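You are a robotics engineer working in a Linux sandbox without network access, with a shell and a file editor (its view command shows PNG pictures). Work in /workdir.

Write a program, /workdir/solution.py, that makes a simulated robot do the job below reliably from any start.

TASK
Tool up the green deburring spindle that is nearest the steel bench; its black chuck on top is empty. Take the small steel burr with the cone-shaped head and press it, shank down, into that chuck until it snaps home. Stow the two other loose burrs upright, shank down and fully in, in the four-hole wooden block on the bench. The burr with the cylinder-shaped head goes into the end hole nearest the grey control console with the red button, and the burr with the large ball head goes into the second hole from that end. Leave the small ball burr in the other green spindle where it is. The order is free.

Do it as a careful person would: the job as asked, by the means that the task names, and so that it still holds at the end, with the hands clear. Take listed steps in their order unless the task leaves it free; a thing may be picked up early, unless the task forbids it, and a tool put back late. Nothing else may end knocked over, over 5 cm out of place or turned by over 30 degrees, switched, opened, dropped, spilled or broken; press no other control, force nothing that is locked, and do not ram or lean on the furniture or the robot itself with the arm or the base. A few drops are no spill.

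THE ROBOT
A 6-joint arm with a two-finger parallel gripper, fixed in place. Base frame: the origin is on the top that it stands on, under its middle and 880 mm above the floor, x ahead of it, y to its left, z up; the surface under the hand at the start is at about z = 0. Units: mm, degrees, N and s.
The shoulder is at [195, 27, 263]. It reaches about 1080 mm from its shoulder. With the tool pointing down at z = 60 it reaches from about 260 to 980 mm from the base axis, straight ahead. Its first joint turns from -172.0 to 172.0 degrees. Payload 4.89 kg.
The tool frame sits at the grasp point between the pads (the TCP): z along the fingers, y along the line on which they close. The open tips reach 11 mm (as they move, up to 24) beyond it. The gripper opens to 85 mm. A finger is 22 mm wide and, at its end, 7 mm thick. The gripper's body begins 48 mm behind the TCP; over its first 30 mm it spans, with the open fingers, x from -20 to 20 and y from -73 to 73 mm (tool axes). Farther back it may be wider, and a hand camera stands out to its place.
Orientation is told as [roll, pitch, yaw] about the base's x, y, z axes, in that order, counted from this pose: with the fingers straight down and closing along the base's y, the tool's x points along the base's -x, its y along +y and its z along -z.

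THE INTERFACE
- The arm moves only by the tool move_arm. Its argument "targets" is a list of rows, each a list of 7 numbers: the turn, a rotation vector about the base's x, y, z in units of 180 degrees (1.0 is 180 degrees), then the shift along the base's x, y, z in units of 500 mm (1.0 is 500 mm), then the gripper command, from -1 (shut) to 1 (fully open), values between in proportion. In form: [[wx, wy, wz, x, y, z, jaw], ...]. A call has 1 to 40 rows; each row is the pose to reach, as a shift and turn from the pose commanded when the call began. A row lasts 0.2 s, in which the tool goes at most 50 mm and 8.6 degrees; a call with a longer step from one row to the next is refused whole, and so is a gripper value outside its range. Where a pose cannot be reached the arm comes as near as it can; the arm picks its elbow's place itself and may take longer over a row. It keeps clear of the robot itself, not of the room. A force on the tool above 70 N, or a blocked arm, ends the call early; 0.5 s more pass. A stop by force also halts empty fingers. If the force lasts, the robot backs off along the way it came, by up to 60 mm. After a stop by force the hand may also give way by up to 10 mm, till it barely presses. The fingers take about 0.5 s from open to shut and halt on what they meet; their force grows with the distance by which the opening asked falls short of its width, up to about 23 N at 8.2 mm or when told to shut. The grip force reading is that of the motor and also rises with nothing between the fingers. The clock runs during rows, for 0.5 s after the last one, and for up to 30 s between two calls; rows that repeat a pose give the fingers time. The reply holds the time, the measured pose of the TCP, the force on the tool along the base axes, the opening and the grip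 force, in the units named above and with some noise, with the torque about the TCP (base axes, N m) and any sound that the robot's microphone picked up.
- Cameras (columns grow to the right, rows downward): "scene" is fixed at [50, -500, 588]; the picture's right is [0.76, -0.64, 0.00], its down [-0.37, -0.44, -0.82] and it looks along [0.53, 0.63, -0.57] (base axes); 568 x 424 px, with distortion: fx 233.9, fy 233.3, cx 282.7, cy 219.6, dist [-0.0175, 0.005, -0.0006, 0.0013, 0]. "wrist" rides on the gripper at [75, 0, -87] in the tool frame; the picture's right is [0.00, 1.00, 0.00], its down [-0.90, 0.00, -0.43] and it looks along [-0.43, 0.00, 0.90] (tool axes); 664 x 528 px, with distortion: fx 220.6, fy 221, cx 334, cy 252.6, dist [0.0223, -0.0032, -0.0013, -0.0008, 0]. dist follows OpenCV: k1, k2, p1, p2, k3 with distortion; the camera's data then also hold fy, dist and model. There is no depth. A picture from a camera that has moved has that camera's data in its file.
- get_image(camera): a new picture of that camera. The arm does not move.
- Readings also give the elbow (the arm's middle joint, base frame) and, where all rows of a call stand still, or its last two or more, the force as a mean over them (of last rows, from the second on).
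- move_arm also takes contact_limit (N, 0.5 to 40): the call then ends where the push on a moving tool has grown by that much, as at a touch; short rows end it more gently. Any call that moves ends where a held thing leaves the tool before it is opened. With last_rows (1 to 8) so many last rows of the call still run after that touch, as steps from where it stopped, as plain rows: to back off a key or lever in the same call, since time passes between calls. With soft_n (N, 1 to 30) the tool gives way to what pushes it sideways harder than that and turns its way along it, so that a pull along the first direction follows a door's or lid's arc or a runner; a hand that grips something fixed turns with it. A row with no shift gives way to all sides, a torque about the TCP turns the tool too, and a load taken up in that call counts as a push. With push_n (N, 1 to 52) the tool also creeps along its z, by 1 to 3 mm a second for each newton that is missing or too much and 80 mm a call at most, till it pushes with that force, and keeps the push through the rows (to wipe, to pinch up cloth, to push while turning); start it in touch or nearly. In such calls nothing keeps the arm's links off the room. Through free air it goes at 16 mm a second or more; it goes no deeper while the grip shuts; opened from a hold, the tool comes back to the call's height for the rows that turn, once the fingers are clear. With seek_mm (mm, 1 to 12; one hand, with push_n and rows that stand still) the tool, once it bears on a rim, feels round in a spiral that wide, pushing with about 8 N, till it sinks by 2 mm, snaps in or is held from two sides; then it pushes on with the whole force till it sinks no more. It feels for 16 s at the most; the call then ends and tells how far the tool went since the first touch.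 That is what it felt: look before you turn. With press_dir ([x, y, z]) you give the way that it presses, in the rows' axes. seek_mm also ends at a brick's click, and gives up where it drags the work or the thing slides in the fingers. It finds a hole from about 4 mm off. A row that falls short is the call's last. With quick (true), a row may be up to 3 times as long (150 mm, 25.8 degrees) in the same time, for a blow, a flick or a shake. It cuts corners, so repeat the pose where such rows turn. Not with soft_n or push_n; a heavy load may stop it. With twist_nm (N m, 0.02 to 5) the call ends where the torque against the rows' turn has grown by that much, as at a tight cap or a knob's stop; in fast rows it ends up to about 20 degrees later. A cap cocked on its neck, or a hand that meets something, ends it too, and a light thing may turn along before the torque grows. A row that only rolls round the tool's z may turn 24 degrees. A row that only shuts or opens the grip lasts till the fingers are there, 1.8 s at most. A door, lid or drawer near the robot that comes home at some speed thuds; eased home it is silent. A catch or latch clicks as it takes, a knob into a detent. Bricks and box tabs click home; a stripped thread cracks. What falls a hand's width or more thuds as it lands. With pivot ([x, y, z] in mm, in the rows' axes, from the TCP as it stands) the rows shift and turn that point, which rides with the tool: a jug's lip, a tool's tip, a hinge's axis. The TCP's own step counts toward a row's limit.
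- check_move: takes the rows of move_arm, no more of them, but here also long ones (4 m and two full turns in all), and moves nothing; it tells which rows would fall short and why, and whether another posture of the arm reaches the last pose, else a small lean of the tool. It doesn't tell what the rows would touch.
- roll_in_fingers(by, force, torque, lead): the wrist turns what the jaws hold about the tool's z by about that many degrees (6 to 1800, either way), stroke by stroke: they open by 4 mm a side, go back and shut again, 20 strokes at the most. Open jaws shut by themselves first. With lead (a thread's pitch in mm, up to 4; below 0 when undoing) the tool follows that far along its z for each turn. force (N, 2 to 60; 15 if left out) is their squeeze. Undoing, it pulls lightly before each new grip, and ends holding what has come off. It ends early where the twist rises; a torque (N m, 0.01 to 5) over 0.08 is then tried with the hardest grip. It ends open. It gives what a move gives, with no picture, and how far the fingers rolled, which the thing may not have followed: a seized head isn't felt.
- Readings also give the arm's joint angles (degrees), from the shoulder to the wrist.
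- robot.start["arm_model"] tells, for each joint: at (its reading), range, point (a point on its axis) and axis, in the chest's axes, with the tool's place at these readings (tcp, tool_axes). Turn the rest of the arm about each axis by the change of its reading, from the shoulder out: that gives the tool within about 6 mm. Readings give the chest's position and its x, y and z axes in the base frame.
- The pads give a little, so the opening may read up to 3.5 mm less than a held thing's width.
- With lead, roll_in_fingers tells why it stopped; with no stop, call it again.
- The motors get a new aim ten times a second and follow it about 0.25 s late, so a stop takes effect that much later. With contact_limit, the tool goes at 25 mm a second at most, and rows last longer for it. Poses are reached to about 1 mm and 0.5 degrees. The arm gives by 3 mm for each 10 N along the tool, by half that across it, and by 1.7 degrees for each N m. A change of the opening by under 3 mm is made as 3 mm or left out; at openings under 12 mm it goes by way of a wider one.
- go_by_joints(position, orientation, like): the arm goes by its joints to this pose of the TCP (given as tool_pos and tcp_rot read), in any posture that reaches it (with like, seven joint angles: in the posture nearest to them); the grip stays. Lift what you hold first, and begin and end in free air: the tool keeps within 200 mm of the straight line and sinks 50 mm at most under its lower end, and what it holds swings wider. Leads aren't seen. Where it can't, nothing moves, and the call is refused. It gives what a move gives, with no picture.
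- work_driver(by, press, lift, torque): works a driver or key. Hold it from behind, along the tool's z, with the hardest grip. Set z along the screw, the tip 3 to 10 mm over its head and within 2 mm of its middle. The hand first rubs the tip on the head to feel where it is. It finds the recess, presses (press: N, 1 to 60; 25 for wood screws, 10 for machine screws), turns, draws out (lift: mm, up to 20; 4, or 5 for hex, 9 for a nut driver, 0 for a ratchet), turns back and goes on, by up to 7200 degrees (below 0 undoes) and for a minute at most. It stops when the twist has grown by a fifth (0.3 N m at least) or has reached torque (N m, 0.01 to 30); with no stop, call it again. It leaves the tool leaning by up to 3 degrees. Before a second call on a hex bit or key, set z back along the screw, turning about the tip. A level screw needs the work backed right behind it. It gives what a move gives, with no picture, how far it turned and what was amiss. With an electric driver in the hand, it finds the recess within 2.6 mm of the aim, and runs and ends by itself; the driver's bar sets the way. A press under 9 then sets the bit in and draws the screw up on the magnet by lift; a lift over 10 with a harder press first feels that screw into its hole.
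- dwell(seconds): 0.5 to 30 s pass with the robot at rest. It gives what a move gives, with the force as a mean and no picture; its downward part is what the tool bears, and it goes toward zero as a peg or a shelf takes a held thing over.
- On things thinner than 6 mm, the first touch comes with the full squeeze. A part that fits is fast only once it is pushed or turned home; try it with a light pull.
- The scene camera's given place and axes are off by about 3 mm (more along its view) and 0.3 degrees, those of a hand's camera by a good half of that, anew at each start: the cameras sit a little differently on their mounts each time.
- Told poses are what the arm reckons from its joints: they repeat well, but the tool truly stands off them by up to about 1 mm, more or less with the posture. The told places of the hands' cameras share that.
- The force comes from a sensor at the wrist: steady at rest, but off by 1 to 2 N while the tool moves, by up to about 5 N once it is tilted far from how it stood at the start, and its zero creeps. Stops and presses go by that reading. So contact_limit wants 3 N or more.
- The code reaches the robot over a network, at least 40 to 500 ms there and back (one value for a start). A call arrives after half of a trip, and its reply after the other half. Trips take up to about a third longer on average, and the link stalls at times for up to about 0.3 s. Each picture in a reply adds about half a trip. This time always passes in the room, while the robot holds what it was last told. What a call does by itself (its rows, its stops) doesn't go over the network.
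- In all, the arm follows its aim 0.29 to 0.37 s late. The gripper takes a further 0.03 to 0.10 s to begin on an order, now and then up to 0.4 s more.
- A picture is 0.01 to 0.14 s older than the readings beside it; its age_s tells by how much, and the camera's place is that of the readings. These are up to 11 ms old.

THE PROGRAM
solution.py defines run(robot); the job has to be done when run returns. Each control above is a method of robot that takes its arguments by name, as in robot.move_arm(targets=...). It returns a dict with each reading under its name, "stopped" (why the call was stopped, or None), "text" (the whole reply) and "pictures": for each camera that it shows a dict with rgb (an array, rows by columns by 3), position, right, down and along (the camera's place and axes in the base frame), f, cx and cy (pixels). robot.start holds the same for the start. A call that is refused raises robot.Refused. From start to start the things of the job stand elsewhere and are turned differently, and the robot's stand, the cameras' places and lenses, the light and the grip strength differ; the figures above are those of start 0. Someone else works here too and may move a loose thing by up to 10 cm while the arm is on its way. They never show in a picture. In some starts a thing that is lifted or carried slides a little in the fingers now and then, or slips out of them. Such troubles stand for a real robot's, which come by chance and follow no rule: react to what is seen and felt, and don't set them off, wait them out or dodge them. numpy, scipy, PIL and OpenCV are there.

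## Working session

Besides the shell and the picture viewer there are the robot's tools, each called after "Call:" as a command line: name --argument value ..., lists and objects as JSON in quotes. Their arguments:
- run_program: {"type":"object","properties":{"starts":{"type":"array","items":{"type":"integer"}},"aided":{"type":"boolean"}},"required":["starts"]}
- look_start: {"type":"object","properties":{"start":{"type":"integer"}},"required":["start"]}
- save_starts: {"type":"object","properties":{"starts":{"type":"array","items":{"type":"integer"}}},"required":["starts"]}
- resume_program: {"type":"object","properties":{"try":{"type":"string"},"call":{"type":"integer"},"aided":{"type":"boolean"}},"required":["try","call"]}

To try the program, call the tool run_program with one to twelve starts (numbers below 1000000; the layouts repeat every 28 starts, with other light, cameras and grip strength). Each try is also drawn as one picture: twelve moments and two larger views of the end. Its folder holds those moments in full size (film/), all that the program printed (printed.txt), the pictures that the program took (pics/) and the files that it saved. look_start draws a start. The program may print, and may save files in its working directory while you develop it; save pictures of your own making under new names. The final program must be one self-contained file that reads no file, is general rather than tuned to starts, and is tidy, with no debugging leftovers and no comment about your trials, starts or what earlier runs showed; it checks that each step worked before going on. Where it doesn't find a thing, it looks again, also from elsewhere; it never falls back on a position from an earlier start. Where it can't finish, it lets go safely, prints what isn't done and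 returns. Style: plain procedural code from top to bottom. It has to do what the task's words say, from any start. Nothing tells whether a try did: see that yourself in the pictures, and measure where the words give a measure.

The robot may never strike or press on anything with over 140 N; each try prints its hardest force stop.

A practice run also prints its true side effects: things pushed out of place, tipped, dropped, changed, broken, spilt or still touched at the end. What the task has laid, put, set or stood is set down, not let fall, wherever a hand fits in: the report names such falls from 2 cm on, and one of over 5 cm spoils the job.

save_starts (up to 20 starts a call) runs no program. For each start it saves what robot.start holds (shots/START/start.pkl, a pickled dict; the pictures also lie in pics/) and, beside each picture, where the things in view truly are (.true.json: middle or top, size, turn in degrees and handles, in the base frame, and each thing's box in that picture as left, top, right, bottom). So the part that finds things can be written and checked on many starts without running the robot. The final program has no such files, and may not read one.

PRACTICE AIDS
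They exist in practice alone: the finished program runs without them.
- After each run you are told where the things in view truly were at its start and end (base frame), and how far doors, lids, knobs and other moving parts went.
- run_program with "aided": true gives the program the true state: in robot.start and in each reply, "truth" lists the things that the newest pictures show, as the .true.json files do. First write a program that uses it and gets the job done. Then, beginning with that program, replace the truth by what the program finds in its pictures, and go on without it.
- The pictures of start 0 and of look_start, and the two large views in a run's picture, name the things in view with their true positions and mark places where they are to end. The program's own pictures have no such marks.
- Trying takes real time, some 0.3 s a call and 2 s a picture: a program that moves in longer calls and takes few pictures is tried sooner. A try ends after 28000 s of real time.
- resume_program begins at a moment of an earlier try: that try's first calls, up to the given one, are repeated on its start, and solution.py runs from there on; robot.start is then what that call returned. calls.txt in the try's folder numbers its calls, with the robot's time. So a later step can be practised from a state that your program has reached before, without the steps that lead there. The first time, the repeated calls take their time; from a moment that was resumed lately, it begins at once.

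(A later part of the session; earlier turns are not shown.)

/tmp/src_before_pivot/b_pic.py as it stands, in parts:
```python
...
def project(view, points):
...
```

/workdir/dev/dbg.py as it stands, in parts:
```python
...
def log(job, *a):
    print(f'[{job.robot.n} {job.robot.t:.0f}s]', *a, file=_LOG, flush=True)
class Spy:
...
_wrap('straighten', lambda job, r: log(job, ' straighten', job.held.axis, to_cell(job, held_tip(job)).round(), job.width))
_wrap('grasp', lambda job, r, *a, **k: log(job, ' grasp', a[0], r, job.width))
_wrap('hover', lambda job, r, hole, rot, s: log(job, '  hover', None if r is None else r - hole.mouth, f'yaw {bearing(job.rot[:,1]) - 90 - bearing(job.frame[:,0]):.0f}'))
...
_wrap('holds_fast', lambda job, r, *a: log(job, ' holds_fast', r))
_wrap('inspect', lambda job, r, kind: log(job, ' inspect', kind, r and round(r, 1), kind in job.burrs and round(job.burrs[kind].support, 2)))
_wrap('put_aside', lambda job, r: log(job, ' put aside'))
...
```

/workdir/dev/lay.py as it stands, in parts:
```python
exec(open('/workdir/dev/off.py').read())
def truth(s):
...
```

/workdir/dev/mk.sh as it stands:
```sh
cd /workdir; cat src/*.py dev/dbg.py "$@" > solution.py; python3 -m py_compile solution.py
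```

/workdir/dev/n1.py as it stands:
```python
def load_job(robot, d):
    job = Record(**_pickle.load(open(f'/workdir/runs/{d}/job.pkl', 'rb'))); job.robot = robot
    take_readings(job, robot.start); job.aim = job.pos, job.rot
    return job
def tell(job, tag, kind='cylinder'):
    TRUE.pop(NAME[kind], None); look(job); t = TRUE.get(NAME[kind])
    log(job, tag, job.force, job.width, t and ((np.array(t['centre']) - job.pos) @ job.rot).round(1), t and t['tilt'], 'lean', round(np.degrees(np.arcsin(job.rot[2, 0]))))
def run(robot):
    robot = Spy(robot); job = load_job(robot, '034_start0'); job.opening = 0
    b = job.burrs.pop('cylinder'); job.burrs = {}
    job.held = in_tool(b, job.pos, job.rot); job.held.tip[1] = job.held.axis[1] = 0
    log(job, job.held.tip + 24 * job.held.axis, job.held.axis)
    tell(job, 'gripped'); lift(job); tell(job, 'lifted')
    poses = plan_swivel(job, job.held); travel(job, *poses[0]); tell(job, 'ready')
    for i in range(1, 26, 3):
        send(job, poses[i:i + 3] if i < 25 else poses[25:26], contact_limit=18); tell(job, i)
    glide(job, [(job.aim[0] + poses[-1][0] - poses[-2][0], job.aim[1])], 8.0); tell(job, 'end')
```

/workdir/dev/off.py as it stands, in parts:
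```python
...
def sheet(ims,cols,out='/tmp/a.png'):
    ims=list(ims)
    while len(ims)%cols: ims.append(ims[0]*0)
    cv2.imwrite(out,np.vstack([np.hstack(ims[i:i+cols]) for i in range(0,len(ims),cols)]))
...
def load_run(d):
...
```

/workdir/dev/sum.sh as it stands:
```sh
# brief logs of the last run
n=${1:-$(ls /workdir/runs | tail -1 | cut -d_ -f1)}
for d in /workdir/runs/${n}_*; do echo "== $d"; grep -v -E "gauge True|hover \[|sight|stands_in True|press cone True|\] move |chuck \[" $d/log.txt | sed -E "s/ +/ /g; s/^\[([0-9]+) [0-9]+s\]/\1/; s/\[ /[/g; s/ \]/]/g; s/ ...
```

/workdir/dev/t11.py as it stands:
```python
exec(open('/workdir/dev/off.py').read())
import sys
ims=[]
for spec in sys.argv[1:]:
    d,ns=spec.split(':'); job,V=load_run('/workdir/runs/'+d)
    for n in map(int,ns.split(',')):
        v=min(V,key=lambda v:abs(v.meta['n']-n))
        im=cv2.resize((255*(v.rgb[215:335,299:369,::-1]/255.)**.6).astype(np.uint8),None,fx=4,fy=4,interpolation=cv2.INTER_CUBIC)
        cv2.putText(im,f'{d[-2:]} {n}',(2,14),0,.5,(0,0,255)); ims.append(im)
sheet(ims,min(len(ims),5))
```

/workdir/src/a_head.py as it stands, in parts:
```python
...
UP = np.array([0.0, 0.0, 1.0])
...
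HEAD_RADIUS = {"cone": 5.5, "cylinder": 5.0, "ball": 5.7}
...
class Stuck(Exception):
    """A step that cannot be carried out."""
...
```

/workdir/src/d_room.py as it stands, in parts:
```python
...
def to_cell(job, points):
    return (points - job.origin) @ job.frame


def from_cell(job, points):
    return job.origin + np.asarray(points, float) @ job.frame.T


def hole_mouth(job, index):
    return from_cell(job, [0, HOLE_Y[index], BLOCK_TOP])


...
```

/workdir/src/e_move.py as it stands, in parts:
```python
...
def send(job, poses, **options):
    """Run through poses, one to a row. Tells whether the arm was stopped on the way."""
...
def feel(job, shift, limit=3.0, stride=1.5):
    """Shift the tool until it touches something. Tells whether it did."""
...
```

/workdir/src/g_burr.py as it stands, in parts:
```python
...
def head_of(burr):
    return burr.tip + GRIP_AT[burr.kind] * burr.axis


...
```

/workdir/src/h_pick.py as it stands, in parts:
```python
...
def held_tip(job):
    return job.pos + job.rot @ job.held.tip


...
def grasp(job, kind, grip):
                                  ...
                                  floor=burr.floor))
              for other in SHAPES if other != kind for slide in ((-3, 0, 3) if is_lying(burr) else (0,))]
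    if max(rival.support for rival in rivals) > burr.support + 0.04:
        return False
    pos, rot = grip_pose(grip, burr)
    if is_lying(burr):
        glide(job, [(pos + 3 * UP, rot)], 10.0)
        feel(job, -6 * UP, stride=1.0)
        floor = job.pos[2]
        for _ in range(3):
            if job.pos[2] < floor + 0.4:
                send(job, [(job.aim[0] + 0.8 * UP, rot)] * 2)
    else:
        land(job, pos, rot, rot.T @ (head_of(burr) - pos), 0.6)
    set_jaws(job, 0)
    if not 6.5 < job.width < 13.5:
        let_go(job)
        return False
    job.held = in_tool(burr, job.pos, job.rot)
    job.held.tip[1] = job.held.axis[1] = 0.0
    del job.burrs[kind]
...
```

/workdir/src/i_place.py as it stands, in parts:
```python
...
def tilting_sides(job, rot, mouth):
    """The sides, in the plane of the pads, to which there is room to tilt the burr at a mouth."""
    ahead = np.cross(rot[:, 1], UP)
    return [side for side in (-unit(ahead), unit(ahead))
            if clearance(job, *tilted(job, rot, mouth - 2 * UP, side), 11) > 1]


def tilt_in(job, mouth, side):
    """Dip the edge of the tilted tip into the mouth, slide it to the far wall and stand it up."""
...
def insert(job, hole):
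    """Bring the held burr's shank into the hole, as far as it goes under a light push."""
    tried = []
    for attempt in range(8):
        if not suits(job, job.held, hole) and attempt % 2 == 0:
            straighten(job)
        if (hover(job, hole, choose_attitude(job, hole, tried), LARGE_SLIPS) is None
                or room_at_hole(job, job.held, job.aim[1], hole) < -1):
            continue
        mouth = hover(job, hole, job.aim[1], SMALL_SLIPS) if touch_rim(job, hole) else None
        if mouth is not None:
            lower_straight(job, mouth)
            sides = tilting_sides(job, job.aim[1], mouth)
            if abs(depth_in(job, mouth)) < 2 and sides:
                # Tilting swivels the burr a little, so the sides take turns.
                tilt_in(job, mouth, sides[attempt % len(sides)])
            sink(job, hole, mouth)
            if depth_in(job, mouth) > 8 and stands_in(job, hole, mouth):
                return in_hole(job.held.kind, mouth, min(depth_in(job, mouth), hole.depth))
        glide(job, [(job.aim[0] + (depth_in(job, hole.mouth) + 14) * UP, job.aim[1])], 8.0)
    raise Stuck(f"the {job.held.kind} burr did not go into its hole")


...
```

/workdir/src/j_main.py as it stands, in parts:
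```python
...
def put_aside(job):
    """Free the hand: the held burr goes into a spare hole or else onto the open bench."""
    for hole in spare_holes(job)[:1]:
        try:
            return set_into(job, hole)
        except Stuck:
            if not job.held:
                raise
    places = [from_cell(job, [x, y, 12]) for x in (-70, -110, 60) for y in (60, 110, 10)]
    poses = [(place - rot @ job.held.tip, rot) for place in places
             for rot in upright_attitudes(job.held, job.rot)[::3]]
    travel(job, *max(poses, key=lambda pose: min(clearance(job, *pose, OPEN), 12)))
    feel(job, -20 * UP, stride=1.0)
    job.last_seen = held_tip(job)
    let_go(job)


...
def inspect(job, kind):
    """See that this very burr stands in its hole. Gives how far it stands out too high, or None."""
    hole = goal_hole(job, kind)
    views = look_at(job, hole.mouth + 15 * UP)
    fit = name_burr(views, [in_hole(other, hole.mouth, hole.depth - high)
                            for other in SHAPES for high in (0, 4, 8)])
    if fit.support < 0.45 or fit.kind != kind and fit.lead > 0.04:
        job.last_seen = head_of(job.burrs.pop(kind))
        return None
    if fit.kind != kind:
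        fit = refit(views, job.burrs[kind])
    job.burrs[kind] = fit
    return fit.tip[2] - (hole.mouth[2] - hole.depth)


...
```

Call:
run_program --starts '[0,6,27,23,21,16]' --aided true

```text
start 0: the program ran to its end; ended at 411 s after 210 calls; force stops 0; side effects: none; picture: runs/036_start0/film.png
truly, at the start (base frame, mm): near spindle chuck middle [428.0, -44.0, 273.0], turned to 0.0 degrees (shut 0.0, open 360.0); cylinder burr middle [189.0, -300.0, 4.0], turned -90.0 degrees; fourth burr hole top [270.0, -369.0, 8.0], turned -90.0 degrees; large ball burr middle [178.0, -267.0, 23.0], turned 109.0 degrees; third burr hole top [270.0, -333.0, 8.0], turned -90.0 degrees; near spindle switch middle [219.0, -465.0, 110.0], turned to 0.0 degrees (shut 0.0, open 80.0); far spindle switch middle [219.0, -540.0, 110.0], turned to 0.0 degrees (shut 0.0, open 80.0); near brush switch middle [219.0, -615.0, 110.0], turned to 0.0 degrees (shut 0.0, open 80.0); console emergency stop button middle [300.0, -750.0, 250.0], slid to 0.0 (shut 0.0, open 6.0); cone burr middle [270.0, -261.0, 33.0], turned -90.0 degrees; far brush switch middle [219.0, -690.0, 110.0], turned to 0.0 degrees (shut 0.0, open 80.0); near spindle nose middle [428.0, -44.0, 204.0], turned to 0.0 degrees (shut -4.0, open 4.0)
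truly, at the end (base frame, mm): cylinder burr middle [270.0, -369.0, 32.0], turned -108.0 degrees; fourth burr hole top [270.0, -369.0, 8.0], turned -90.0 degrees; large ball burr middle [269.0, -333.0, 31.0], turned -75.0 degrees; third burr hole top [270.0, -333.0, 8.0], turned -90.0 degrees; near spindle switch middle [219.0, -465.0, 110.0], turned to 0.0 degrees (shut 0.0, open 80.0); far spindle switch middle [219.0, -540.0, 110.0], turned to 0.0 degrees (shut 0.0, open 80.0); near brush switch middle [219.0, -615.0, 110.0], turned to 0.0 degrees (shut 0.0, open 80.0)
truly, parts that move: near spindle chuck turns from 0 (shut) to 360 (open) degrees: 0 at the start, -4 to 0 on the way, -4 at the end; near spindle switch turns from 0 (shut) to 80 (open) degrees: 0 at the start, 0 to 0 on the way, 0 at the end; far spindle switch turns from 0 (shut) to 80 (open) degrees: 0 at the start, 0 to 0 on the way, 0 at the end; near brush switch turns from 0 (shut) to 80 (open) degrees: 0 at the start, 0 to 0 on the way, 0 at the end; console emergency stop button slides from 0 (shut) to 6 (open) mm: 0 at the start, 0 to 0 on the way, 0 at the end; far brush switch turns from 0 (shut) to 80 (open) degrees: 0 at the start, 0 to 0 on the way, 0 at the end; near spindle nose turns from -4 (shut) to 4 (open) degrees: 0 at the start, -0.3 to 0.1 on the way, -0 at the end; index button slides from 0 (shut) to 4 (open) mm: -0 at the start, -0 to -0 on the way, -0 at the end
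the cylinder burr slipped out of the fingers

start 6: the program ran to its end; ended at 613 s after 273 calls; force stops 0; side effects: none; picture: runs/036_start6/film.png
truly, at the start (base frame, mm): near spindle chuck middle [95.0, 378.0, 273.0], turned to 0.0 degrees (shut 0.0, open 360.0); cylinder burr middle [350.0, 139.0, 4.0], turned 0.0 degrees; fourth burr hole top [419.0, 220.0, 8.0], turned 0.0 degrees; large ball burr middle [328.0, -101.0, 23.0], turned 35.0 degrees; third burr hole top [383.0, 220.0, 8.0], turned 0.0 degrees; near spindle nose middle [95.0, 378.0, 204.0], turned to 0.0 degrees (shut -4.0, open 4.0); near spindle switch middle [515.0, 169.0, 110.0], turned to 0.0 degrees (shut 0.0, open 80.0)
truly, at the end (base frame, mm): cylinder burr middle [418.0, 220.0, 32.0], turned 72.0 degrees; fourth burr hole top [419.0, 220.0, 8.0], turned 0.0 degrees; large ball burr middle [383.0, 221.0, 31.0], turned 51.0 degrees; third burr hole top [383.0, 220.0, 8.0], turned 0.0 degrees; near spindle switch middle [515.0, 169.0, 110.0], turned to 0.0 degrees (shut 0.0, open 80.0); near spindle nose middle [95.0, 378.0, 204.0], turned to 0.0 degrees (shut -4.0, open 4.0); far spindle switch middle [590.0, 169.0, 110.0], turned to 0.0 degrees (shut 0.0, open 80.0); near brush switch middle [665.0, 169.0, 110.0], turned to 0.0 degrees (shut 0.0, open 80.0); far brush switch middle [740.0, 169.0, 110.0], turned to 0.0 degrees (shut 0.0, open 80.0)
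truly, parts that move: near spindle chuck turns from 0 (shut) to 360 (open) degrees: 0 at the start, -0.1 to 6 on the way, 6 at the end; near spindle nose turns from -4 (shut) to 4 (open) degrees: 0 at the start, -0.1 to 0.4 on the way, 0 at the end; near spindle switch turns from 0 (shut) to 80 (open) degrees: 0 at the start, 0 to 0 on the way, 0 at the end; far spindle switch turns from 0 (shut) to 80 (open) degrees: 0 at the start, 0 to 0 on the way, 0 at the end; near brush switch turns from 0 (shut) to 80 (open) degrees: 0 at the start, 0 to 0 on the way, 0 at the end; console emergency stop button slides from 0 (shut) to 6 (open) mm: 0 at the start, 0 to 0 on the way, 0 at the end; far brush switch turns from 0 (shut) to 80 (open) degrees: 0 at the start, 0 to 0 on the way, 0 at the end; reset button slides from 0 (shut) to 4 (open) mm: -0 at the start, -0 to -0 on the way, -0 at the end

start 27: the program ran to its end; ended at 756 s after 300 calls; force stops 0; side effects: none; picture: runs/036_start27/film.png
truly, at the start (base frame, mm): near spindle chuck middle [428.0, -45.0, 273.0], turned to 0.0 degrees (shut 0.0, open 360.0); cylinder burr middle [189.0, -300.0, 4.0], turned -90.0 degrees; fourth burr hole top [270.0, -369.0, 8.0], turned -90.0 degrees; large ball burr middle [218.0, -522.0, 23.0], turned -22.0 degrees; third burr hole top [270.0, -333.0, 8.0], turned -90.0 degrees; far spindle switch middle [219.0, -540.0, 110.0], turned to 0.0 degrees (shut 0.0, open 80.0); near spindle switch middle [219.0, -465.0, 110.0], turned to 0.0 degrees (shut 0.0, open 80.0); near brush switch middle [219.0, -615.0, 110.0], turned to 0.0 degrees (shut 0.0, open 80.0); console emergency stop button middle [300.0, -750.0, 250.0], slid to 0.0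 (shut 0.0, open 6.0); far brush switch middle [219.0, -690.0, 110.0], turned to 0.0 degrees (shut 0.0, open 80.0); green parts tray middle [40.0, -625.0, 20.0], turned -91.0 degrees
truly, at the end (base frame, mm): near spindle chuck middle [428.0, -45.0, 273.0], turned to -1.5 degrees (shut 0.0, open 360.0); cylinder burr middle [270.0, -369.0, 32.0], turned -4.0 degrees; fourth burr hole top [270.0, -369.0, 8.0], turned -90.0 degrees; large ball burr middle [270.0, -332.0, 31.0], turned 86.0 degrees; third burr hole top [270.0, -333.0, 8.0], turned -90.0 degrees; near spindle switch middle [219.0, -465.0, 110.0], turned to 0.0 degrees (shut 0.0, open 80.0); near spindle nose middle [428.0, -45.0, 204.0], turned to -0.0 degrees (shut -4.0, open 4.0); cone burr middle [428.0, -45.0, 289.0], turned -62.0 degrees; far spindle switch middle [219.0, -540.0, 110.0], turned to 0.0 degrees (shut 0.0, open 80.0); near brush switch middle [219.0, -615.0, 110.0], turned to 0.0 degrees (shut 0.0, open 80.0); far brush switch middle [219.0, -690.0, 110.0], turned to 0.0 degrees (shut 0.0, open 80.0)
truly, parts that move: near spindle chuck turns from 0 (shut) to 360 (open) degrees: 0 at the start, -1.5 to 0.1 on the way, -1.5 at the end; far spindle switch turns from 0 (shut) to 80 (open) degrees: 0 at the start, 0 to 0 on the way, 0 at the end; near spindle switch turns from 0 (shut) to 80 (open) degrees: 0 at the start, 0 to 0 on the way, 0 at the end; near brush switch turns from 0 (shut) to 80 (open) degrees: 0 at the start, 0 to 0 on the way, 0 at the end; console emergency stop button slides from 0 (shut) to 6 (open) mm: 0 at the start, 0 to 0 on the way, 0 at the end; far brush switch turns from 0 (shut) to 80 (open) degrees: 0 at the start, 0 to 0 on the way, 0 at the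 end; near spindle nose turns from -4 (shut) to 4 (open) degrees: 0 at the start, -0.1 to 0.2 on the way, -0 at the end; reset button slides from 0 (shut) to 4 (open) mm: -0 at the start, -0 to -0 on the way, -0 at the end
no room to set the ball burr in as it is held

start 23: the program ran to its end; ended at 523 s after 204 calls; force stops 0; side effects: none; picture: runs/036_start23/film.png
truly, at the start (base frame, mm): near spindle chuck middle [378.0, -94.0, 273.0], turned to 0.0 degrees (shut 0.0, open 360.0); cylinder burr middle [139.0, -350.0, 4.0], turned -90.0 degrees; fourth burr hole top [220.0, -419.0, 8.0], turned -90.0 degrees; large ball burr middle [138.0, -556.0, 23.0], turned 175.0 degrees; third burr hole top [220.0, -383.0, 8.0], turned -90.0 degrees; console emergency stop button middle [250.0, -800.0, 250.0], slid to 0.0 (shut 0.0, open 6.0); near spindle switch middle [169.0, -515.0, 110.0], turned to 0.0 degrees (shut 0.0, open 80.0); far spindle switch middle [169.0, -590.0, 110.0], turned to 0.0 degrees (shut 0.0, open 80.0); near brush switch middle [169.0, -665.0, 110.0], turned to 0.0 degrees (shut 0.0, open 80.0); far brush switch middle [169.0, -740.0, 110.0], turned to 0.0 degrees (shut 0.0, open 80.0)
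truly, at the end (base frame, mm): near spindle chuck middle [378.0, -95.0, 273.0], turned to -0.8 degrees (shut 0.0, open 360.0); cylinder burr middle [220.0, -419.0, 32.0], turned -164.0 degrees; fourth burr hole top [220.0, -419.0, 8.0], turned -90.0 degrees; large ball burr middle [220.0, -384.0, 31.0], turned -177.0 degrees; third burr hole top [220.0, -383.0, 8.0], turned -90.0 degrees; near spindle switch middle [169.0, -515.0, 110.0], turned to 0.0 degrees (shut 0.0, open 80.0); far spindle switch middle [169.0, -590.0, 110.0], turned to 0.0 degrees (shut 0.0, open 80.0); near brush switch middle [169.0, -665.0, 110.0], turned to 0.0 degrees (shut 0.0, open 80.0); near spindle nose middle [378.0, -95.0, 204.0], turned to 0.0 degrees (shut -4.0, open 4.0); green parts tray middle [-10.0, -675.0, 20.0], turned -91.0 degrees; far spindle air hose middle [523.0, -154.0, -93.0]; float air hose middle [525.0, -151.0, -102.0]
truly, parts that move: near spindle chuck turns from 0 (shut) to 360 (open) degrees: 0 at the start, -0.9 to 0.1 on the way, -0.8 at the end; console emergency stop button slides from 0 (shut) to 6 (open) mm: 0 at the start, 0 to 0 on the way, 0 at the end; near spindle switch turns from 0 (shut) to 80 (open) degrees: 0 at the start, 0 to 0 on the way, 0 at the end; far spindle switch turns from 0 (shut) to 80 (open) degrees: 0 at the start, 0 to 0 on the way, 0 at the end; near brush switch turns from 0 (shut) to 80 (open) degrees: 0 at the start, 0 to 0 on the way, 0 at the end; far brush switch turns from 0 (shut) to 80 (open) degrees: 0 at the start, 0 to 0 on the way, 0 at the end; near spindle nose turns from -4 (shut) to 4 (open) degrees: 0 at the start, -0.2 to 0.2 on the way, 0 at the end; reset button slides from 0 (shut) to 4 (open) mm: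 -0 at the start, -0 to -0 on the way, -0 at the end

start 21: the program ran to its end; ended at 483 s after 236 calls; force stops 0; side effects: none; picture: runs/036_start21/film.png
truly, at the start (base frame, mm): near spindle chuck middle [428.0, -44.0, 273.0], turned to 0.0 degrees (shut 0.0, open 360.0); cylinder burr middle [189.0, -300.0, 4.0], turned -90.0 degrees; fourth burr hole top [270.0, -369.0, 8.0], turned -90.0 degrees; large ball burr middle [236.0, -323.0, 23.0], turned -159.0 degrees; third burr hole top [270.0, -333.0, 8.0], turned -90.0 degrees; far spindle switch middle [219.0, -540.0, 110.0], turned to 0.0 degrees (shut 0.0, open 80.0); near spindle switch middle [219.0, -465.0, 110.0], turned to 0.0 degrees (shut 0.0, open 80.0); near brush switch middle [219.0, -615.0, 110.0], turned to 0.0 degrees (shut 0.0, open 80.0); console emergency stop button middle [300.0, -750.0, 250.0], slid to 0.0 (shut 0.0, open 6.0); far brush switch middle [219.0, -690.0, 110.0], turned to 0.0 degrees (shut 0.0, open 80.0); reset button middle [225.0, -780.0, 108.0], slid to -0.0 (shut 0.0, open 4.0); green parts tray middle [40.0, -625.0, 20.0], turned -91.0 degrees
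truly, at the end (base frame, mm): near spindle chuck middle [428.0, -44.0, 273.0], turned to 0.5 degrees (shut 0.0, open 360.0); cylinder burr middle [270.0, -369.0, 32.0], turned -145.0 degrees; fourth burr hole top [270.0, -369.0, 8.0], turned -90.0 degrees; large ball burr middle [271.0, -334.0, 31.0], turned 17.0 degrees; third burr hole top [270.0, -333.0, 8.0], turned -90.0 degrees; near spindle switch middle [219.0, -465.0, 110.0], turned to 0.0 degrees (shut 0.0, open 80.0); near spindle nose middle [428.0, -44.0, 204.0], turned to -0.0 degrees (shut -4.0, open 4.0); cone burr middle [428.0, -44.0, 289.0], turned -80.0 degrees; far spindle switch middle [219.0, -540.0, 110.0], turned to 0.0 degrees (shut 0.0, open 80.0); near brush switch middle [219.0, -615.0, 110.0], turned to 0.0 degrees (shut 0.0, open 80.0)
truly, parts that move: near spindle chuck turns from 0 (shut) to 360 (open) degrees: 0 at the start, 0 to 0.5 on the way, 0.5 at the end; far spindle switch turns from 0 (shut) to 80 (open) degrees: 0 at the start, 0 to 0 on the way, 0 at the end; near spindle switch turns from 0 (shut) to 80 (open) degrees: 0 at the start, 0 to 0 on the way, 0 at the end; near brush switch turns from 0 (shut) to 80 (open) degrees: 0 at the start, 0 to 0 on the way, 0 at the end; console emergency stop button slides from 0 (shut) to 6 (open) mm: 0 at the start, 0 to 0 on the way, 0 at the end; far brush switch turns from 0 (shut) to 80 (open) degrees: 0 at the start, 0 to 0 on the way, 0 at the end; reset button slides from 0 (shut) to 4 (open) mm: -0 at the start, -0 to -0 on the way, -0 at the end; near spindle nose turns from -4 (shut) to 4 (open) degrees: 0 at the start, -0.1 to 0.1 on the way, -0 at the end

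start 16: the program ran to its end; ended at 429 s after 193 calls; force stops 0; side effects: none; picture: runs/036_start16/film.png
truly, at the start (base frame, mm): near spindle chuck middle [428.0, 6.0, 273.0], turned to 0.0 degrees (shut 0.0, open 360.0); cylinder burr middle [189.0, -250.0, 4.0], turned -90.0 degrees; fourth burr hole top [270.0, -319.0, 8.0], turned -90.0 degrees; large ball burr middle [365.0, -320.0, 23.0], turned -180.0 degrees; third burr hole top [270.0, -283.0, 8.0], turned -90.0 degrees; near spindle nose middle [428.0, 6.0, 204.0], turned to 0.0 degrees (shut -4.0, open 4.0); small ball burr middle [780.0, 15.0, 284.0], turned -90.0 degrees; far spindle chuck middle [780.0, 15.0, 267.0], turned to 0.0 degrees (shut 0.0, open 360.0); far spindle nose middle [780.0, 15.0, 201.0], turned to 0.0 degrees (shut -4.0, open 4.0)
truly, at the end (base frame, mm): cylinder burr middle [271.0, -319.0, 32.0], turned -27.0 degrees; fourth burr hole top [270.0, -319.0, 8.0], turned -90.0 degrees; large ball burr middle [269.0, -283.0, 31.0], turned -28.0 degrees; third burr hole top [270.0, -283.0, 8.0], turned -90.0 degrees; near spindle switch middle [219.0, -415.0, 110.0], turned to 0.0 degrees (shut 0.0, open 80.0); near spindle nose middle [428.0, 6.0, 204.0], turned to -0.0 degrees (shut -4.0, open 4.0); far spindle switch middle [219.0, -490.0, 110.0], turned to 0.0 degrees (shut 0.0, open 80.0); near brush switch middle [219.0, -565.0, 110.0], turned to 0.0 degrees (shut 0.0, open 80.0)
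truly, parts that move: near spindle chuck turns from 0 (shut) to 360 (open) degrees: 0 at the start, -0.3 to 1 on the way, -0.1 at the end; near spindle nose turns from -4 (shut) to 4 (open) degrees: 0 at the start, -0.4 to 0.1 on the way, -0 at the end; far spindle chuck turns from 0 (shut) to 360 (open) degrees: 0 at the start, 0 to 0 on the way, 0 at the end; far spindle nose turns from -4 (shut) to 4 (open) degrees: 0 at the start, 0 to 0 on the way, 0 at the end; near spindle switch turns from 0 (shut) to 80 (open) degrees: 0 at the start, 0 to 0 on the way, 0 at the end; far spindle switch turns from 0 (shut) to 80 (open) degrees: 0 at the start, 0 to 0 on the way, 0 at the end; near brush switch turns from 0 (shut) to 80 (open) degrees: 0 at the start, 0 to 0 on the way, 0 at the end; console emergency stop button slides from 0 (shut) to 6 (open) mm: 0 at the start, 0 to 0 on the way, 0 at the end
```

```bash
cd /workdir && sh dev/sum.sh
```

```text
== /workdir/runs/036_start0
32 grasp ball 11.2;43 touch [10.5 0.1 52.6];53 low [-0. -0.1 -4.2];54 sink [0.2 0. -19.9];62 inspect ball 0.2 0.88;72 grasp cone 10.9;84 touch [8.2 -0.6 47.6];95 low [0. -0.1 -0.];116 tilt_in [0.9 0.7 -3.9];120 sink [0.5 0.4 -17.];[136] SNAP;142 inspect cone -0.5 0.82;154 grasp cylinder 9.9;[156] !! stopped in row 9: the held thing left the tool; the commanded pose is now the measured one [] [0.6, -1.3, 0.7] [208.8, -285.7, 57.2] 0.0;156 GLIDE [(array([173., -300., 45.]), array([180., 0.])), (array([225., -279., 62.]), array([-180., -42.])), (array([209., -286., 57.]), array([180.,;156 straighten RAISED the cylinder burr slipped out of the fingers;156 insert RAISED the cylinder burr slipped out of the fingers;176 grasp cylinder 9.9;180 straighten [-0.31 0. -0.95] [-33. 36. 10.] 9.6;189 touch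 [10.7 -0.1 55.4];199 low [-0.2 -0.1 -4.3];200 sink [-0.1 -0.5 -20.];208 inspect cylinder 0.1 0.59;208 DONE {'ball', 'cylinder', 'cone'};
== /workdir/runs/036_start16
33 grasp ball 11.2;44 touch [10.3 -0.2 52.1];52 low [-0.1 0.3 -4.5];53 sink [-0.6 0.5 -19.9];61 inspect ball -0.2 0.9;71 grasp cone 10.5;81 touch [8. 0.3 47.8];92 low [0.3 -0.4 -0.3];116 tilt_in [-0.1 1.2 -3.6];120 sink [-0.5 0. -17.];[137] SNAP;143 inspect cone -0.7 0.92;155 grasp cylinder 9.9;159 straighten [-0.31 0. -0.95] [-32. -0. 11.] 9.6;170 touch [19.6 -0.3 58.3];182 low [-0. -0.5 -4.6];183 sink [0.6 -0.3 -20.1];191 inspect cylinder 0.4 0.58;191 DONE {'cylinder', 'ball', 'cone'};
== /workdir/runs/036_start21
45 grasp cone 10.8;57 touch [8.3 -0.4 47.7];65 low [-0.6 0.3 -0.1];86 tilt_in [-1.3 -0.7 -4.];87 sink [-0.8 -1. -17.];[105] SNAP;111 inspect cone -0.5 0.83;121 grasp ball 11.2;132 touch [16.5 -0.5 52.3];140 low [-0.8 -0.6 -0.1];179 tilt_in [-0.3 -0.7 -10.3];180 sink [-0.5 -0.8 -19.9];188 inspect ball 0.0 0.83;200 grasp cylinder 10.0;204 straighten [-0.31 -0.01 -0.95] [-33. 36. 11.] 9.6;215 touch [8.4 -0.3 54.3];225 low [0.3 -0.4 -4.4];226 sink [0.4 -0.4 -19.9];234 inspect cylinder 0.4 0.57;234 DONE {'cylinder', 'ball', 'cone'};
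== /workdir/runs/036_start23
51 grasp cone 10.9;63 touch [8.3 -0.5 48.];71 low [-0.1 -0.2 -0.1];95 tilt_in [0.7 0.3 -3.6];99 sink [0. 0.1 -17.];[115] SNAP;121 inspect cone -0.4 0.68;133 grasp ball 11.2;143 touch [10. -0.2 51.9];153 low [0. -0.2 -4.1];154 sink [0. -0.6 -20.];162 inspect ball 0.3 0.91;174 grasp cylinder 9.9;178 straighten [-0.3 0. -0.95] [-32. 0. 11.] 9.5;187 touch [9.4 0.1 54.5];195 low [0.3 0. -4.6];196 sink [0.1 -0.2 -20.2];204 inspect cylinder 0.8 0.58;204 DONE {'cylinder', 'cone', 'ball'};
== /workdir/runs/036_start27
44 grasp cone 10.7;56 touch [8.2 0.9 47.1];65 low [0. 0.1 0.3];85 tilt_in [0.3 0.8 -3.3];89 sink [0. 0.2 -17.];[103] SNAP;109 inspect cone -0.4 0.81;121 grasp cylinder 10.1;125 straighten [-0.32 -0. -0.95] [-32. -0. 12.] 9.7;136 touch [11. -0.3 55.3];146 low [0. -0.2 -4.1];147 sink [-0.2 -0.1 -20.1];155 inspect cylinder -0.3 0.67;161 grasp ball 11.1;166 straighten [-0.3 -0. -0.95] [-33. -1. 11.] 11.1;178 touch [5.8 0.8 52.2];187 low [-0.3 -0.1 -0.];224 tilt_in [-0.2 -0.1 -9.8];225 sink [0.2 0. -23.3];226 stands_in False;233 hover None yaw -84;236 straighten [-0.31 -0. -0.95] [33. 62. 11.] 7.6;236 insert RAISED no room to set the ball burr in as it is held;239 straighten [-0.31 -0. -0.95] [33. 62. 11.] 7.6;239 insert RAISED no room to set the ball burr in as it is held;243 put aside;264 grasp ball 11.1;269 straighten [-0.31 -0. -0.95] [-32. 0. 11.] 11.1;280 touch [12.3 -1.3 56.4];289 low [0.4 -0.1 -4.3];290 sink [0.4 0.3 -19.8];298 inspect ball 0.2 0.84;298 DONE {'cone', 'cylinder', 'ball'};
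== /workdir/runs/036_start6
40 grasp ball 11.1;50 touch [9.8 -0.4 49.7];61 low [0.1 -0.1 -0.9];100 tilt_in [0.6 -0.4 -10.2];101 sink [0. -0.5 -20.8];109 inspect ball -0.1 0.91;121 grasp cone 10.7;133 touch [8.5 0.5 47.3];144 low [0.2 0.3 -0.];165 tilt_in [-0.8 0.9 -2.7];175 sink [0. 0.9 -17.];[195] SNAP;204 inspect cone -0.7 0.91;219 grasp cylinder 10.0;223 straighten [-0.32 -0. -0.95] [-33. 36. 11.] 9.6;235 touch [10. -0.1 53.4];241 hover None yaw -76;251 touch [9.9 -0.6 53.5];262 low [-0.1 0.1 -4.3];263 sink [-0.3 -0. -20.];271 inspect cylinder -0.6 0.73;271 DONE {'ball', 'cone', 'cylinder'};
```

```bash
cd /workdir && sed -n '/^\[1[5-9][0-9] /p;/^\[2[0-6][0-9] /p' runs/036_start27/log.txt | cut -c1-160 | sed -E 's/ +/ /g' | head -42; python3 dev/t11.py 036_start27:160,174,185,226,229,233 036_start27:151,155 036_start16:187,191
```

```text
[155 365s] inspect cylinder -0.3 0.67
[155 365s] move ball (array([ -1.8, 33. , -5. , 24. , -0.8, -20.9]), array([ 0., -18., 28.]))
[161 392s] grasp ball True 11.1
[166 421s] straighten [-0.3 -0. -0.95] [-33. -1. 11.] 11.1
[173 440s] gauge True tip [ 5.3 0.9 52.5] ax [-14. -1.] tilt 3.5 w 11.1 err [ 1.4 0.5 -0.9] 4
[175 450s] gauge True tip [ 5.7 0.8 52.5] ax [-14. -0.] tilt 0.6 w 11.1 err [ 0.5 0.5 -0.4] 0
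[175 450s] hover [-0.09 -0.15 0. ] yaw 4
[178 458s] touch True [ 5.8 0.8 52.2]
[184 465s] gauge True tip [ 5.8 0.9 52.3] ax [-14. -0.] tilt 0.1 w 11.1 err [ 0.3 0.5 -0.6] 1
[184 465s] hover [-0.01 -0.03 0. ] yaw 4
[187 472s] lower_straight [-0.3 -0.1 -0. ]
[224 532s] tilt_in [-0.2 -0.1 -9.8]
[225 536s] sink [ 0.2 0. -23.3]
[226 536s] stands_in False
[233 551s] gauge True tip [-21. -0.1 44. ] ax [21. 1.] tilt 35.3 w 8.0 err [ 3. -21.5 -23.8] 24
[233 551s] hover None yaw -84
[236 576s] straighten [-0.31 -0. -0.95] [33. 62. 11.] 7.6
[236 576s] insert RAISED no room to set the ball burr in as it is held
[239 585s] straighten [-0.31 -0. -0.95] [33. 62. 11.] 7.6
[239 585s] insert RAISED no room to set the ball burr in as it is held
[243 600s] put aside
[243 600s] sight []
[252 632s] sight ['bal [-37. 60. 6.] 0.88 0.19 1.2', 'cyl [ -0. -54. 48.] 0.65 0.26 1.7']
[252 632s] move ball (array([-1.1, 0. , 0. , 24. , 3.7, -2.8]), array([ 0., -18., 28.]))
[264 656s] grasp ball True 11.1
[269 682s] straighten [-0.31 -0. -0.95] [-32. 0. 11.] 11.1
```

View /tmp/a.png

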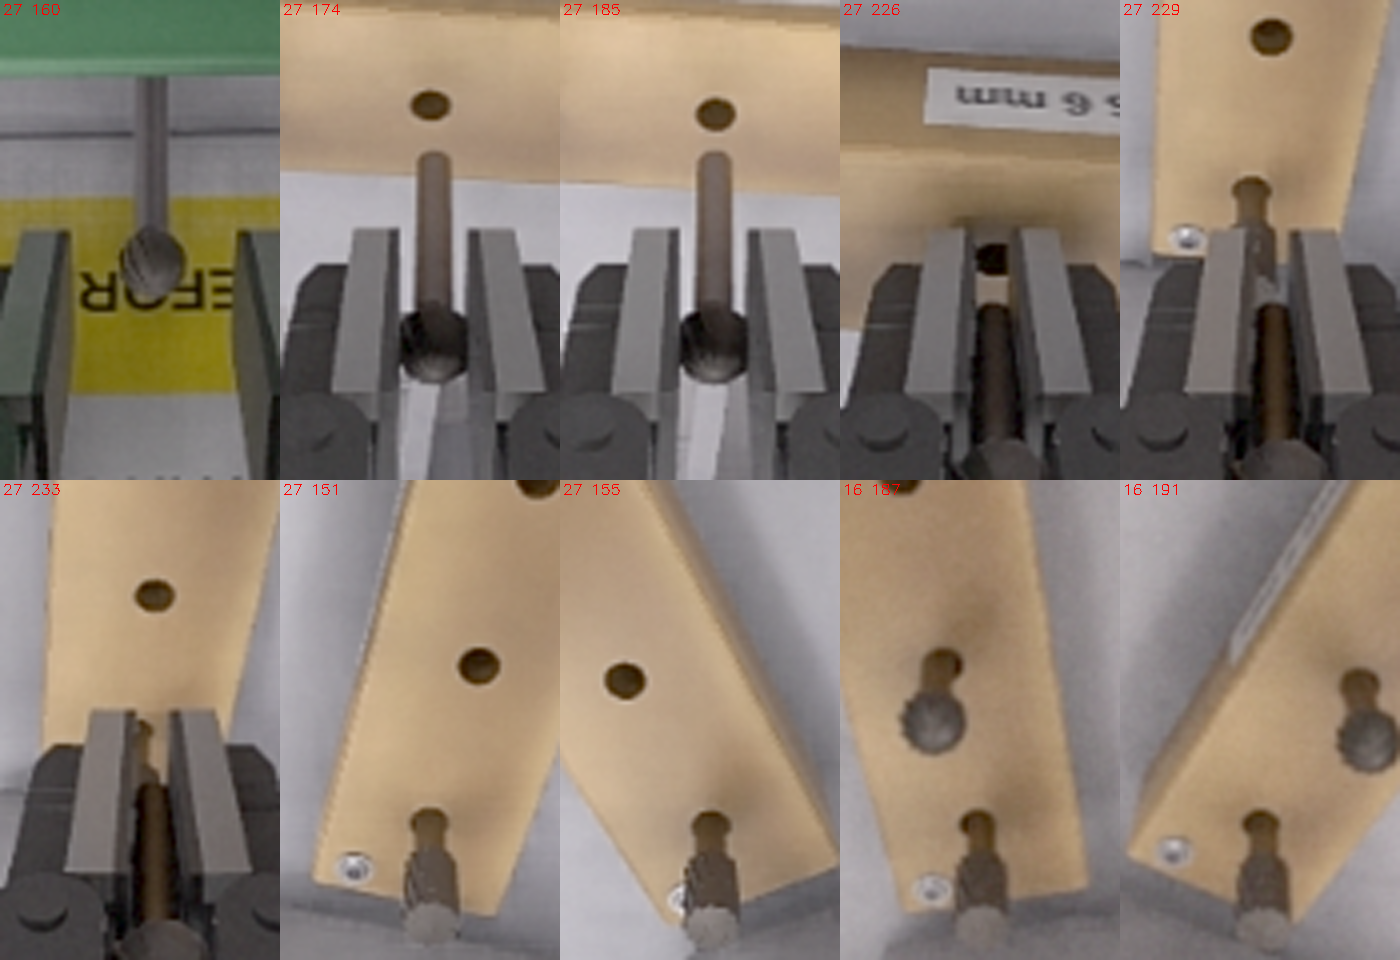

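```bash
cd /workdir && sed -n '1,/^def run/p' dev/n1.py | head -n -1 > dev/n0.py && cat > dev/n2.py <<'E'
def run(robot):
    robot = Spy(robot); job = load_job(robot, '036_start27'); job.opening = 0; job.burrs = {}
    job.held = Record(kind='ball', tip=np.array([5.8, .9, 52.3]), axis=UP @ job.rot)
    mouth = hole_mouth(job, 1)
    global nudge
    old = nudge; count = [0]
    def nudge(job, shift):
        old(job, shift); count[0] += 1
        log(job, (held_tip(job) - mouth).round(1), job.force, job.width)
        if count[0] % 5 == 0: tell(job, 'see', 'ball')
    tell(job, 'start', 'ball')
    tilt_in(job, mouth, tilting_sides(job, job.aim[1], mouth)[0]); tell(job, 'end', 'ball')
E
sh dev/mk.sh dev/n0.py dev/n2.py
```

```text
(no output)
```

Call:
resume_program --try "036_start27" --call 187 --aided true

```text
start 27: the program crashed; ended at 491 s after 13 calls; force stops 0; side effects: none; picture: runs/037_start27/film.png
truly, at the start (base frame, mm): near spindle chuck middle [428.0, -45.0, 273.0], turned to 0.0 degrees (shut 0.0, open 360.0); cylinder burr middle [189.0, -300.0, 4.0], turned -90.0 degrees; fourth burr hole top [270.0, -369.0, 8.0], turned -90.0 degrees; large ball burr middle [218.0, -522.0, 23.0], turned -22.0 degrees; third burr hole top [270.0, -333.0, 8.0], turned -90.0 degrees; far spindle switch middle [219.0, -540.0, 110.0], turned to 0.0 degrees (shut 0.0, open 80.0); near spindle switch middle [219.0, -465.0, 110.0], turned to 0.0 degrees (shut 0.0, open 80.0); near brush switch middle [219.0, -615.0, 110.0], turned to 0.0 degrees (shut 0.0, open 80.0); console emergency stop button middle [300.0, -750.0, 250.0], slid to 0.0 (shut 0.0, open 6.0); far brush switch middle [219.0, -690.0, 110.0], turned to 0.0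 degrees (shut 0.0, open 80.0); green parts tray middle [40.0, -625.0, 20.0], turned -91.0 degrees
truly, at the end (base frame, mm): near spindle chuck middle [428.0, -45.0, 273.0], turned to -1.5 degrees (shut 0.0, open 360.0); cylinder burr middle [270.0, -369.0, 32.0], turned -4.0 degrees; fourth burr hole top [270.0, -369.0, 8.0], turned -90.0 degrees; large ball burr middle [199.0, -338.0, 5.0], turned -73.0 degrees; third burr hole top [270.0, -333.0, 8.0], turned -90.0 degrees; near spindle switch middle [219.0, -465.0, 110.0], turned to 0.0 degrees (shut 0.0, open 80.0); far spindle switch middle [219.0, -540.0, 110.0], turned to 0.0 degrees (shut 0.0, open 80.0); near brush switch middle [219.0, -615.0, 110.0], turned to 0.0 degrees (shut 0.0, open 80.0); far brush switch middle [219.0, -690.0, 110.0], turned to 0.0 degrees (shut 0.0, open 80.0); near spindle nose middle [428.0, -45.0, 204.0], turned to -0.0 degrees (shut -4.0, open 4.0); green parts tray middle [40.0, -625.0, 20.0], turned -91.0 degrees; cone burr middle [428.0, -45.0, 289.0], turned -62.0 degrees; far spindle air hose middle [573.0, -104.0, -93.0]; finished casting middle [90.0, -720.0, 27.0], turned -92.0 degrees; float air hose middle [575.0, -101.0, -102.0]; index button middle [225.0, -780.0, 46.0], slid to -0.0 (shut 0.0, open 4.0)
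truly, parts that move: near spindle chuck turns from 0 (shut) to 360 (open) degrees: 0 at the start, -1.5 to 0.1 on the way, -1.5 at the end; far spindle switch turns from 0 (shut) to 80 (open) degrees: 0 at the start, 0 to 0 on the way, 0 at the end; near spindle switch turns from 0 (shut) to 80 (open) degrees: 0 at the start, 0 to 0 on the way, 0 at the end; near brush switch turns from 0 (shut) to 80 (open) degrees: 0 at the start, 0 to 0 on the way, 0 at the end; console emergency stop button slides from 0 (shut) to 6 (open) mm: 0 at the start, 0 to 0 on the way, 0 at the end; far brush switch turns from 0 (shut) to 80 (open) degrees: 0 at the start, 0 to 0 on the way, 0 at the end; near spindle nose turns from -4 (shut) to 4 (open) degrees: 0 at the start, -0.1 to 0.2 on the way, -0 at the end; reset button slides from 0 (shut) to 4 (open) mm: -0 at the start, -0 to -0 on the way, -0 at the end
Traceback (most recent call last):
  File "solution.py", line 1802, in run
    tilt_in(job, mouth, tilting_sides(job, job.aim[1], mouth)[0]); tell(job, 'end', 'ball')
    ~~~~~~~^^^^^^^^^^^^^^^^^^^^^^^^^^^^^^^^^^^^^^^^^^^^^^^^^^^^^^
  File "solution.py", line 1746, in g
    try: r = f(job, *a, **k)
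             ~^^^^^^^^^^^^^^
  File "solution.py", line 1415, in tilt_in
    settle(job, zero + 0.9)
    ~~~~~~^^^^^^^^^^^^^^^^^
  File "solution.py", line 666, in settle
    nudge(job, -0.4 * UP)
    ~~~~~^^^^^^^^^^^^^^^^
  File "solution.py", line 1798, in nudge
    old(job, shift); count[0] += 1
    ~~~^^^^^^^^^^^^
  File "solution.py", line 654, in nudge
    send(job, [(job.aim[0] + shift, job.aim[1])] * 3)
    ~~~~^^^^^^^^^^^^^^^^^^^^^^^^^^^^^^^^^^^^^^^^^^^^^
  File "solution.py", line 598, in send
    raise Lost(f"the {kind} burr slipped out of the fingers")
<run_path>.Lost: the ball burr slipped out of the fingers
```

```bash
cd /workdir && sed -E 's/ +/ /g' runs/037_start27/log.txt
```

```text
[1 472s] start [-1.1 1. 1.2] 11.1 [ 0.7 0.7 29.7] 1 lean -14
[7 483s] [2.2 0.2 2. ] [-1.6 1.6 1.3] 11.1
[8 485s] [2.2 0.2 2. ] [-1.6 1.8 1.2] 11.1
[9 486s] [2.2 0.2 1. ] [-1.8 1.6 1.6] 11.1
[10 488s] [2.2 0.2 1. ] [-1.8 1.6 1.7] 11.1
[11 489s] [2.2 0.1 1. ] [-1.8 2. 1.4] 11.1
[12 489s] see [-1.8 2. 1.4] 11.1 [ 1.1 0.3 29.8] 14 lean -28
[13] !! stopped in row 3: the held thing left the tool; the commanded pose is now the measured one [] [-1.9, 1.9, 1.6] [253.2, -335.2, 76.9] 0.0
[13 491s] tilt_in RAISED the ball burr slipped out of the fingers
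```

```bash
cd /workdir && python3 - <<'E'
exec(open('/workdir/dev/off.py').read())
job,V=load_run('/workdir/runs/036_start0')
print([(v.meta['n'],to_cell(job,v.origin).round().tolist()) for v in V[:12]])
ims=[]
for v in (V[0],V[7]):
    im=cv2.resize(v.rgb[:,:,::-1],None,fx=1.3,fy=1.3,interpolation=cv2.INTER_CUBIC)
    for x in range(0,501,100):
        for y in range(0,501,100):
            p=project(v,from_cell(job,[x,y,0]))*1.3
            cv2.circle(im,tuple(p.round().astype(int).tolist()),2,(0,0,255),-1); cv2.putText(im,f'{x//100},{y//100}',tuple((p+3).round().astype(int).tolist()),0,.4,(0,0,255))
    ims.append(im)
sheet(ims,2)
E
```

```text
[(2, [-25.0, 26.0, 489.0]), (4, [-51.0, 24.0, 202.0]), (7, [61.0, 16.0, 171.0]), (9, [0.0, 88.0, 171.0]), (11, [-16.0, 11.0, 172.0]), (13, [-81.0, 12.0, 172.0]), (16, [215.0, 257.0, 453.0]), (18, [156.0, 299.0, 453.0]), (20, [198.0, 294.0, 413.0]), (22, [173.0, 279.0, 413.0]), (25, [26.0, 61.0, 187.0]), (27, [18.0, 61.0, 160.0])]
```

View /tmp/a.png

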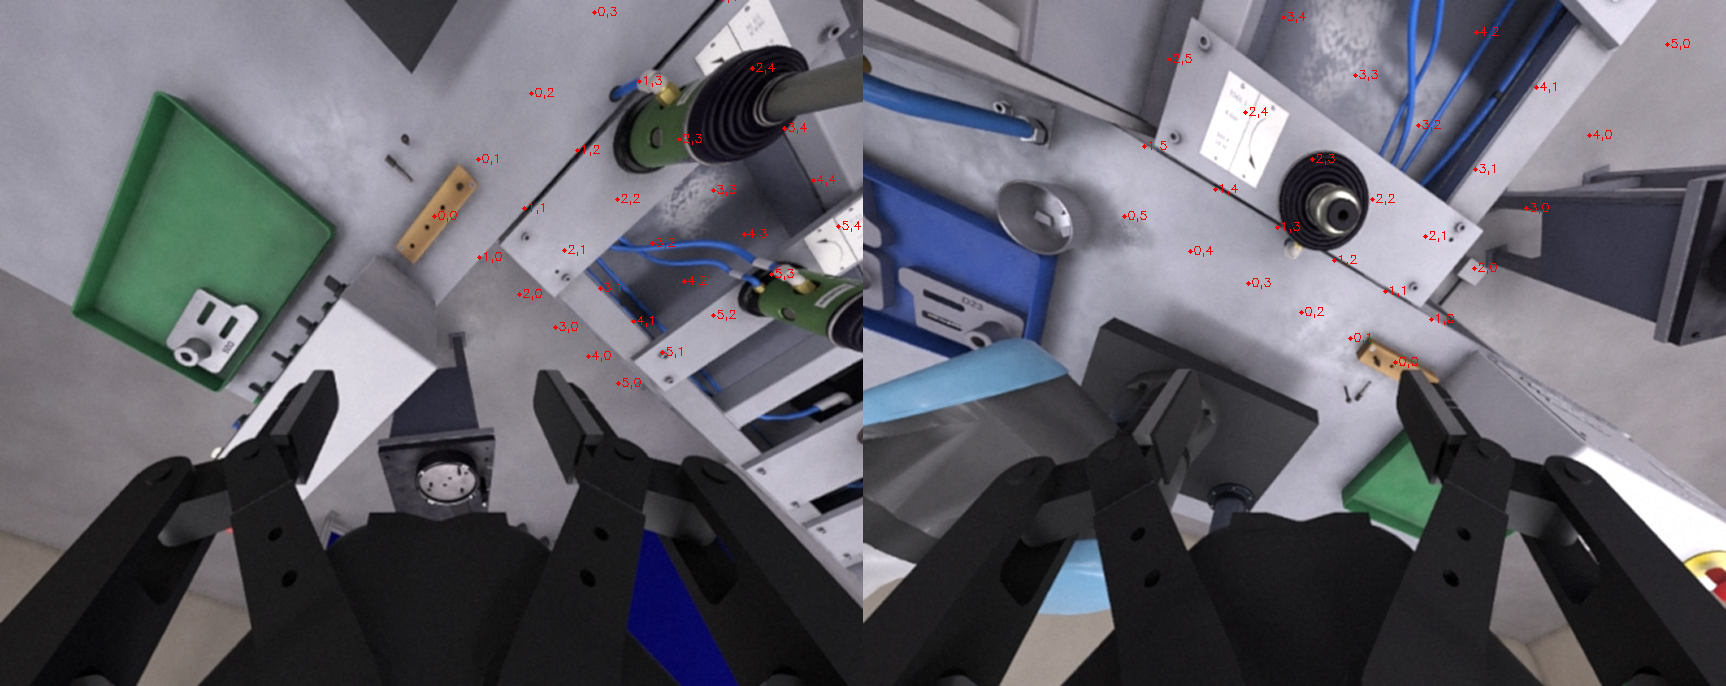

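```bash
cd /workdir && python3 - <<'E'
def sub(f,a,b):
    s=open(f).read(); assert s.count(a)==1,(f,a,s.count(a)); open(f,'w').write(s.replace(a,b))
sub('src/i_place.py','''    for attempt in range(8):
''','''    for attempt in range(8):
        if abs(job.width - 2 * HEAD_RADIUS[job.held.kind]) > 1.8:
            raise Stuck(f"the {job.held.kind} burr is not held by its head")
''')
sub('src/j_main.py','feel(job, -20 * UP, stride=1.0)','feel(job, -55 * UP, stride=1.0)')
sub('src/j_main.py','if fit.support < 0.45 or','if fit.support < 0.4 or')
sub('src/h_pick.py','''        floor = job.pos[2]
        for _ in range(3):
            if job.pos[2] < floor + 0.4:
                send(job, [(job.aim[0] + 0.8 * UP, rot)] * 2)
''','''        nudge(job, 0.4 * UP)
''')
sub('dev/dbg.py',"kind in job.burrs and round(job.burrs[kind].support, 2)","kind in job.burrs and round(job.burrs[kind].support, 2), kind in job.burrs and round(getattr(job.burrs[kind], 'lead', -1), 2)")
sub('dev/dbg.py',"log(job, ' grasp', a[0], r, job.width)","log(job, ' grasp', a[0], r, job.width, *((round(head_of(job.held)[2], 1), round(job.force[2], 1)) if r and a[0] == 'cylinder' else ()))")
E
sh dev/mk.sh
```

```text
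(no output)
```

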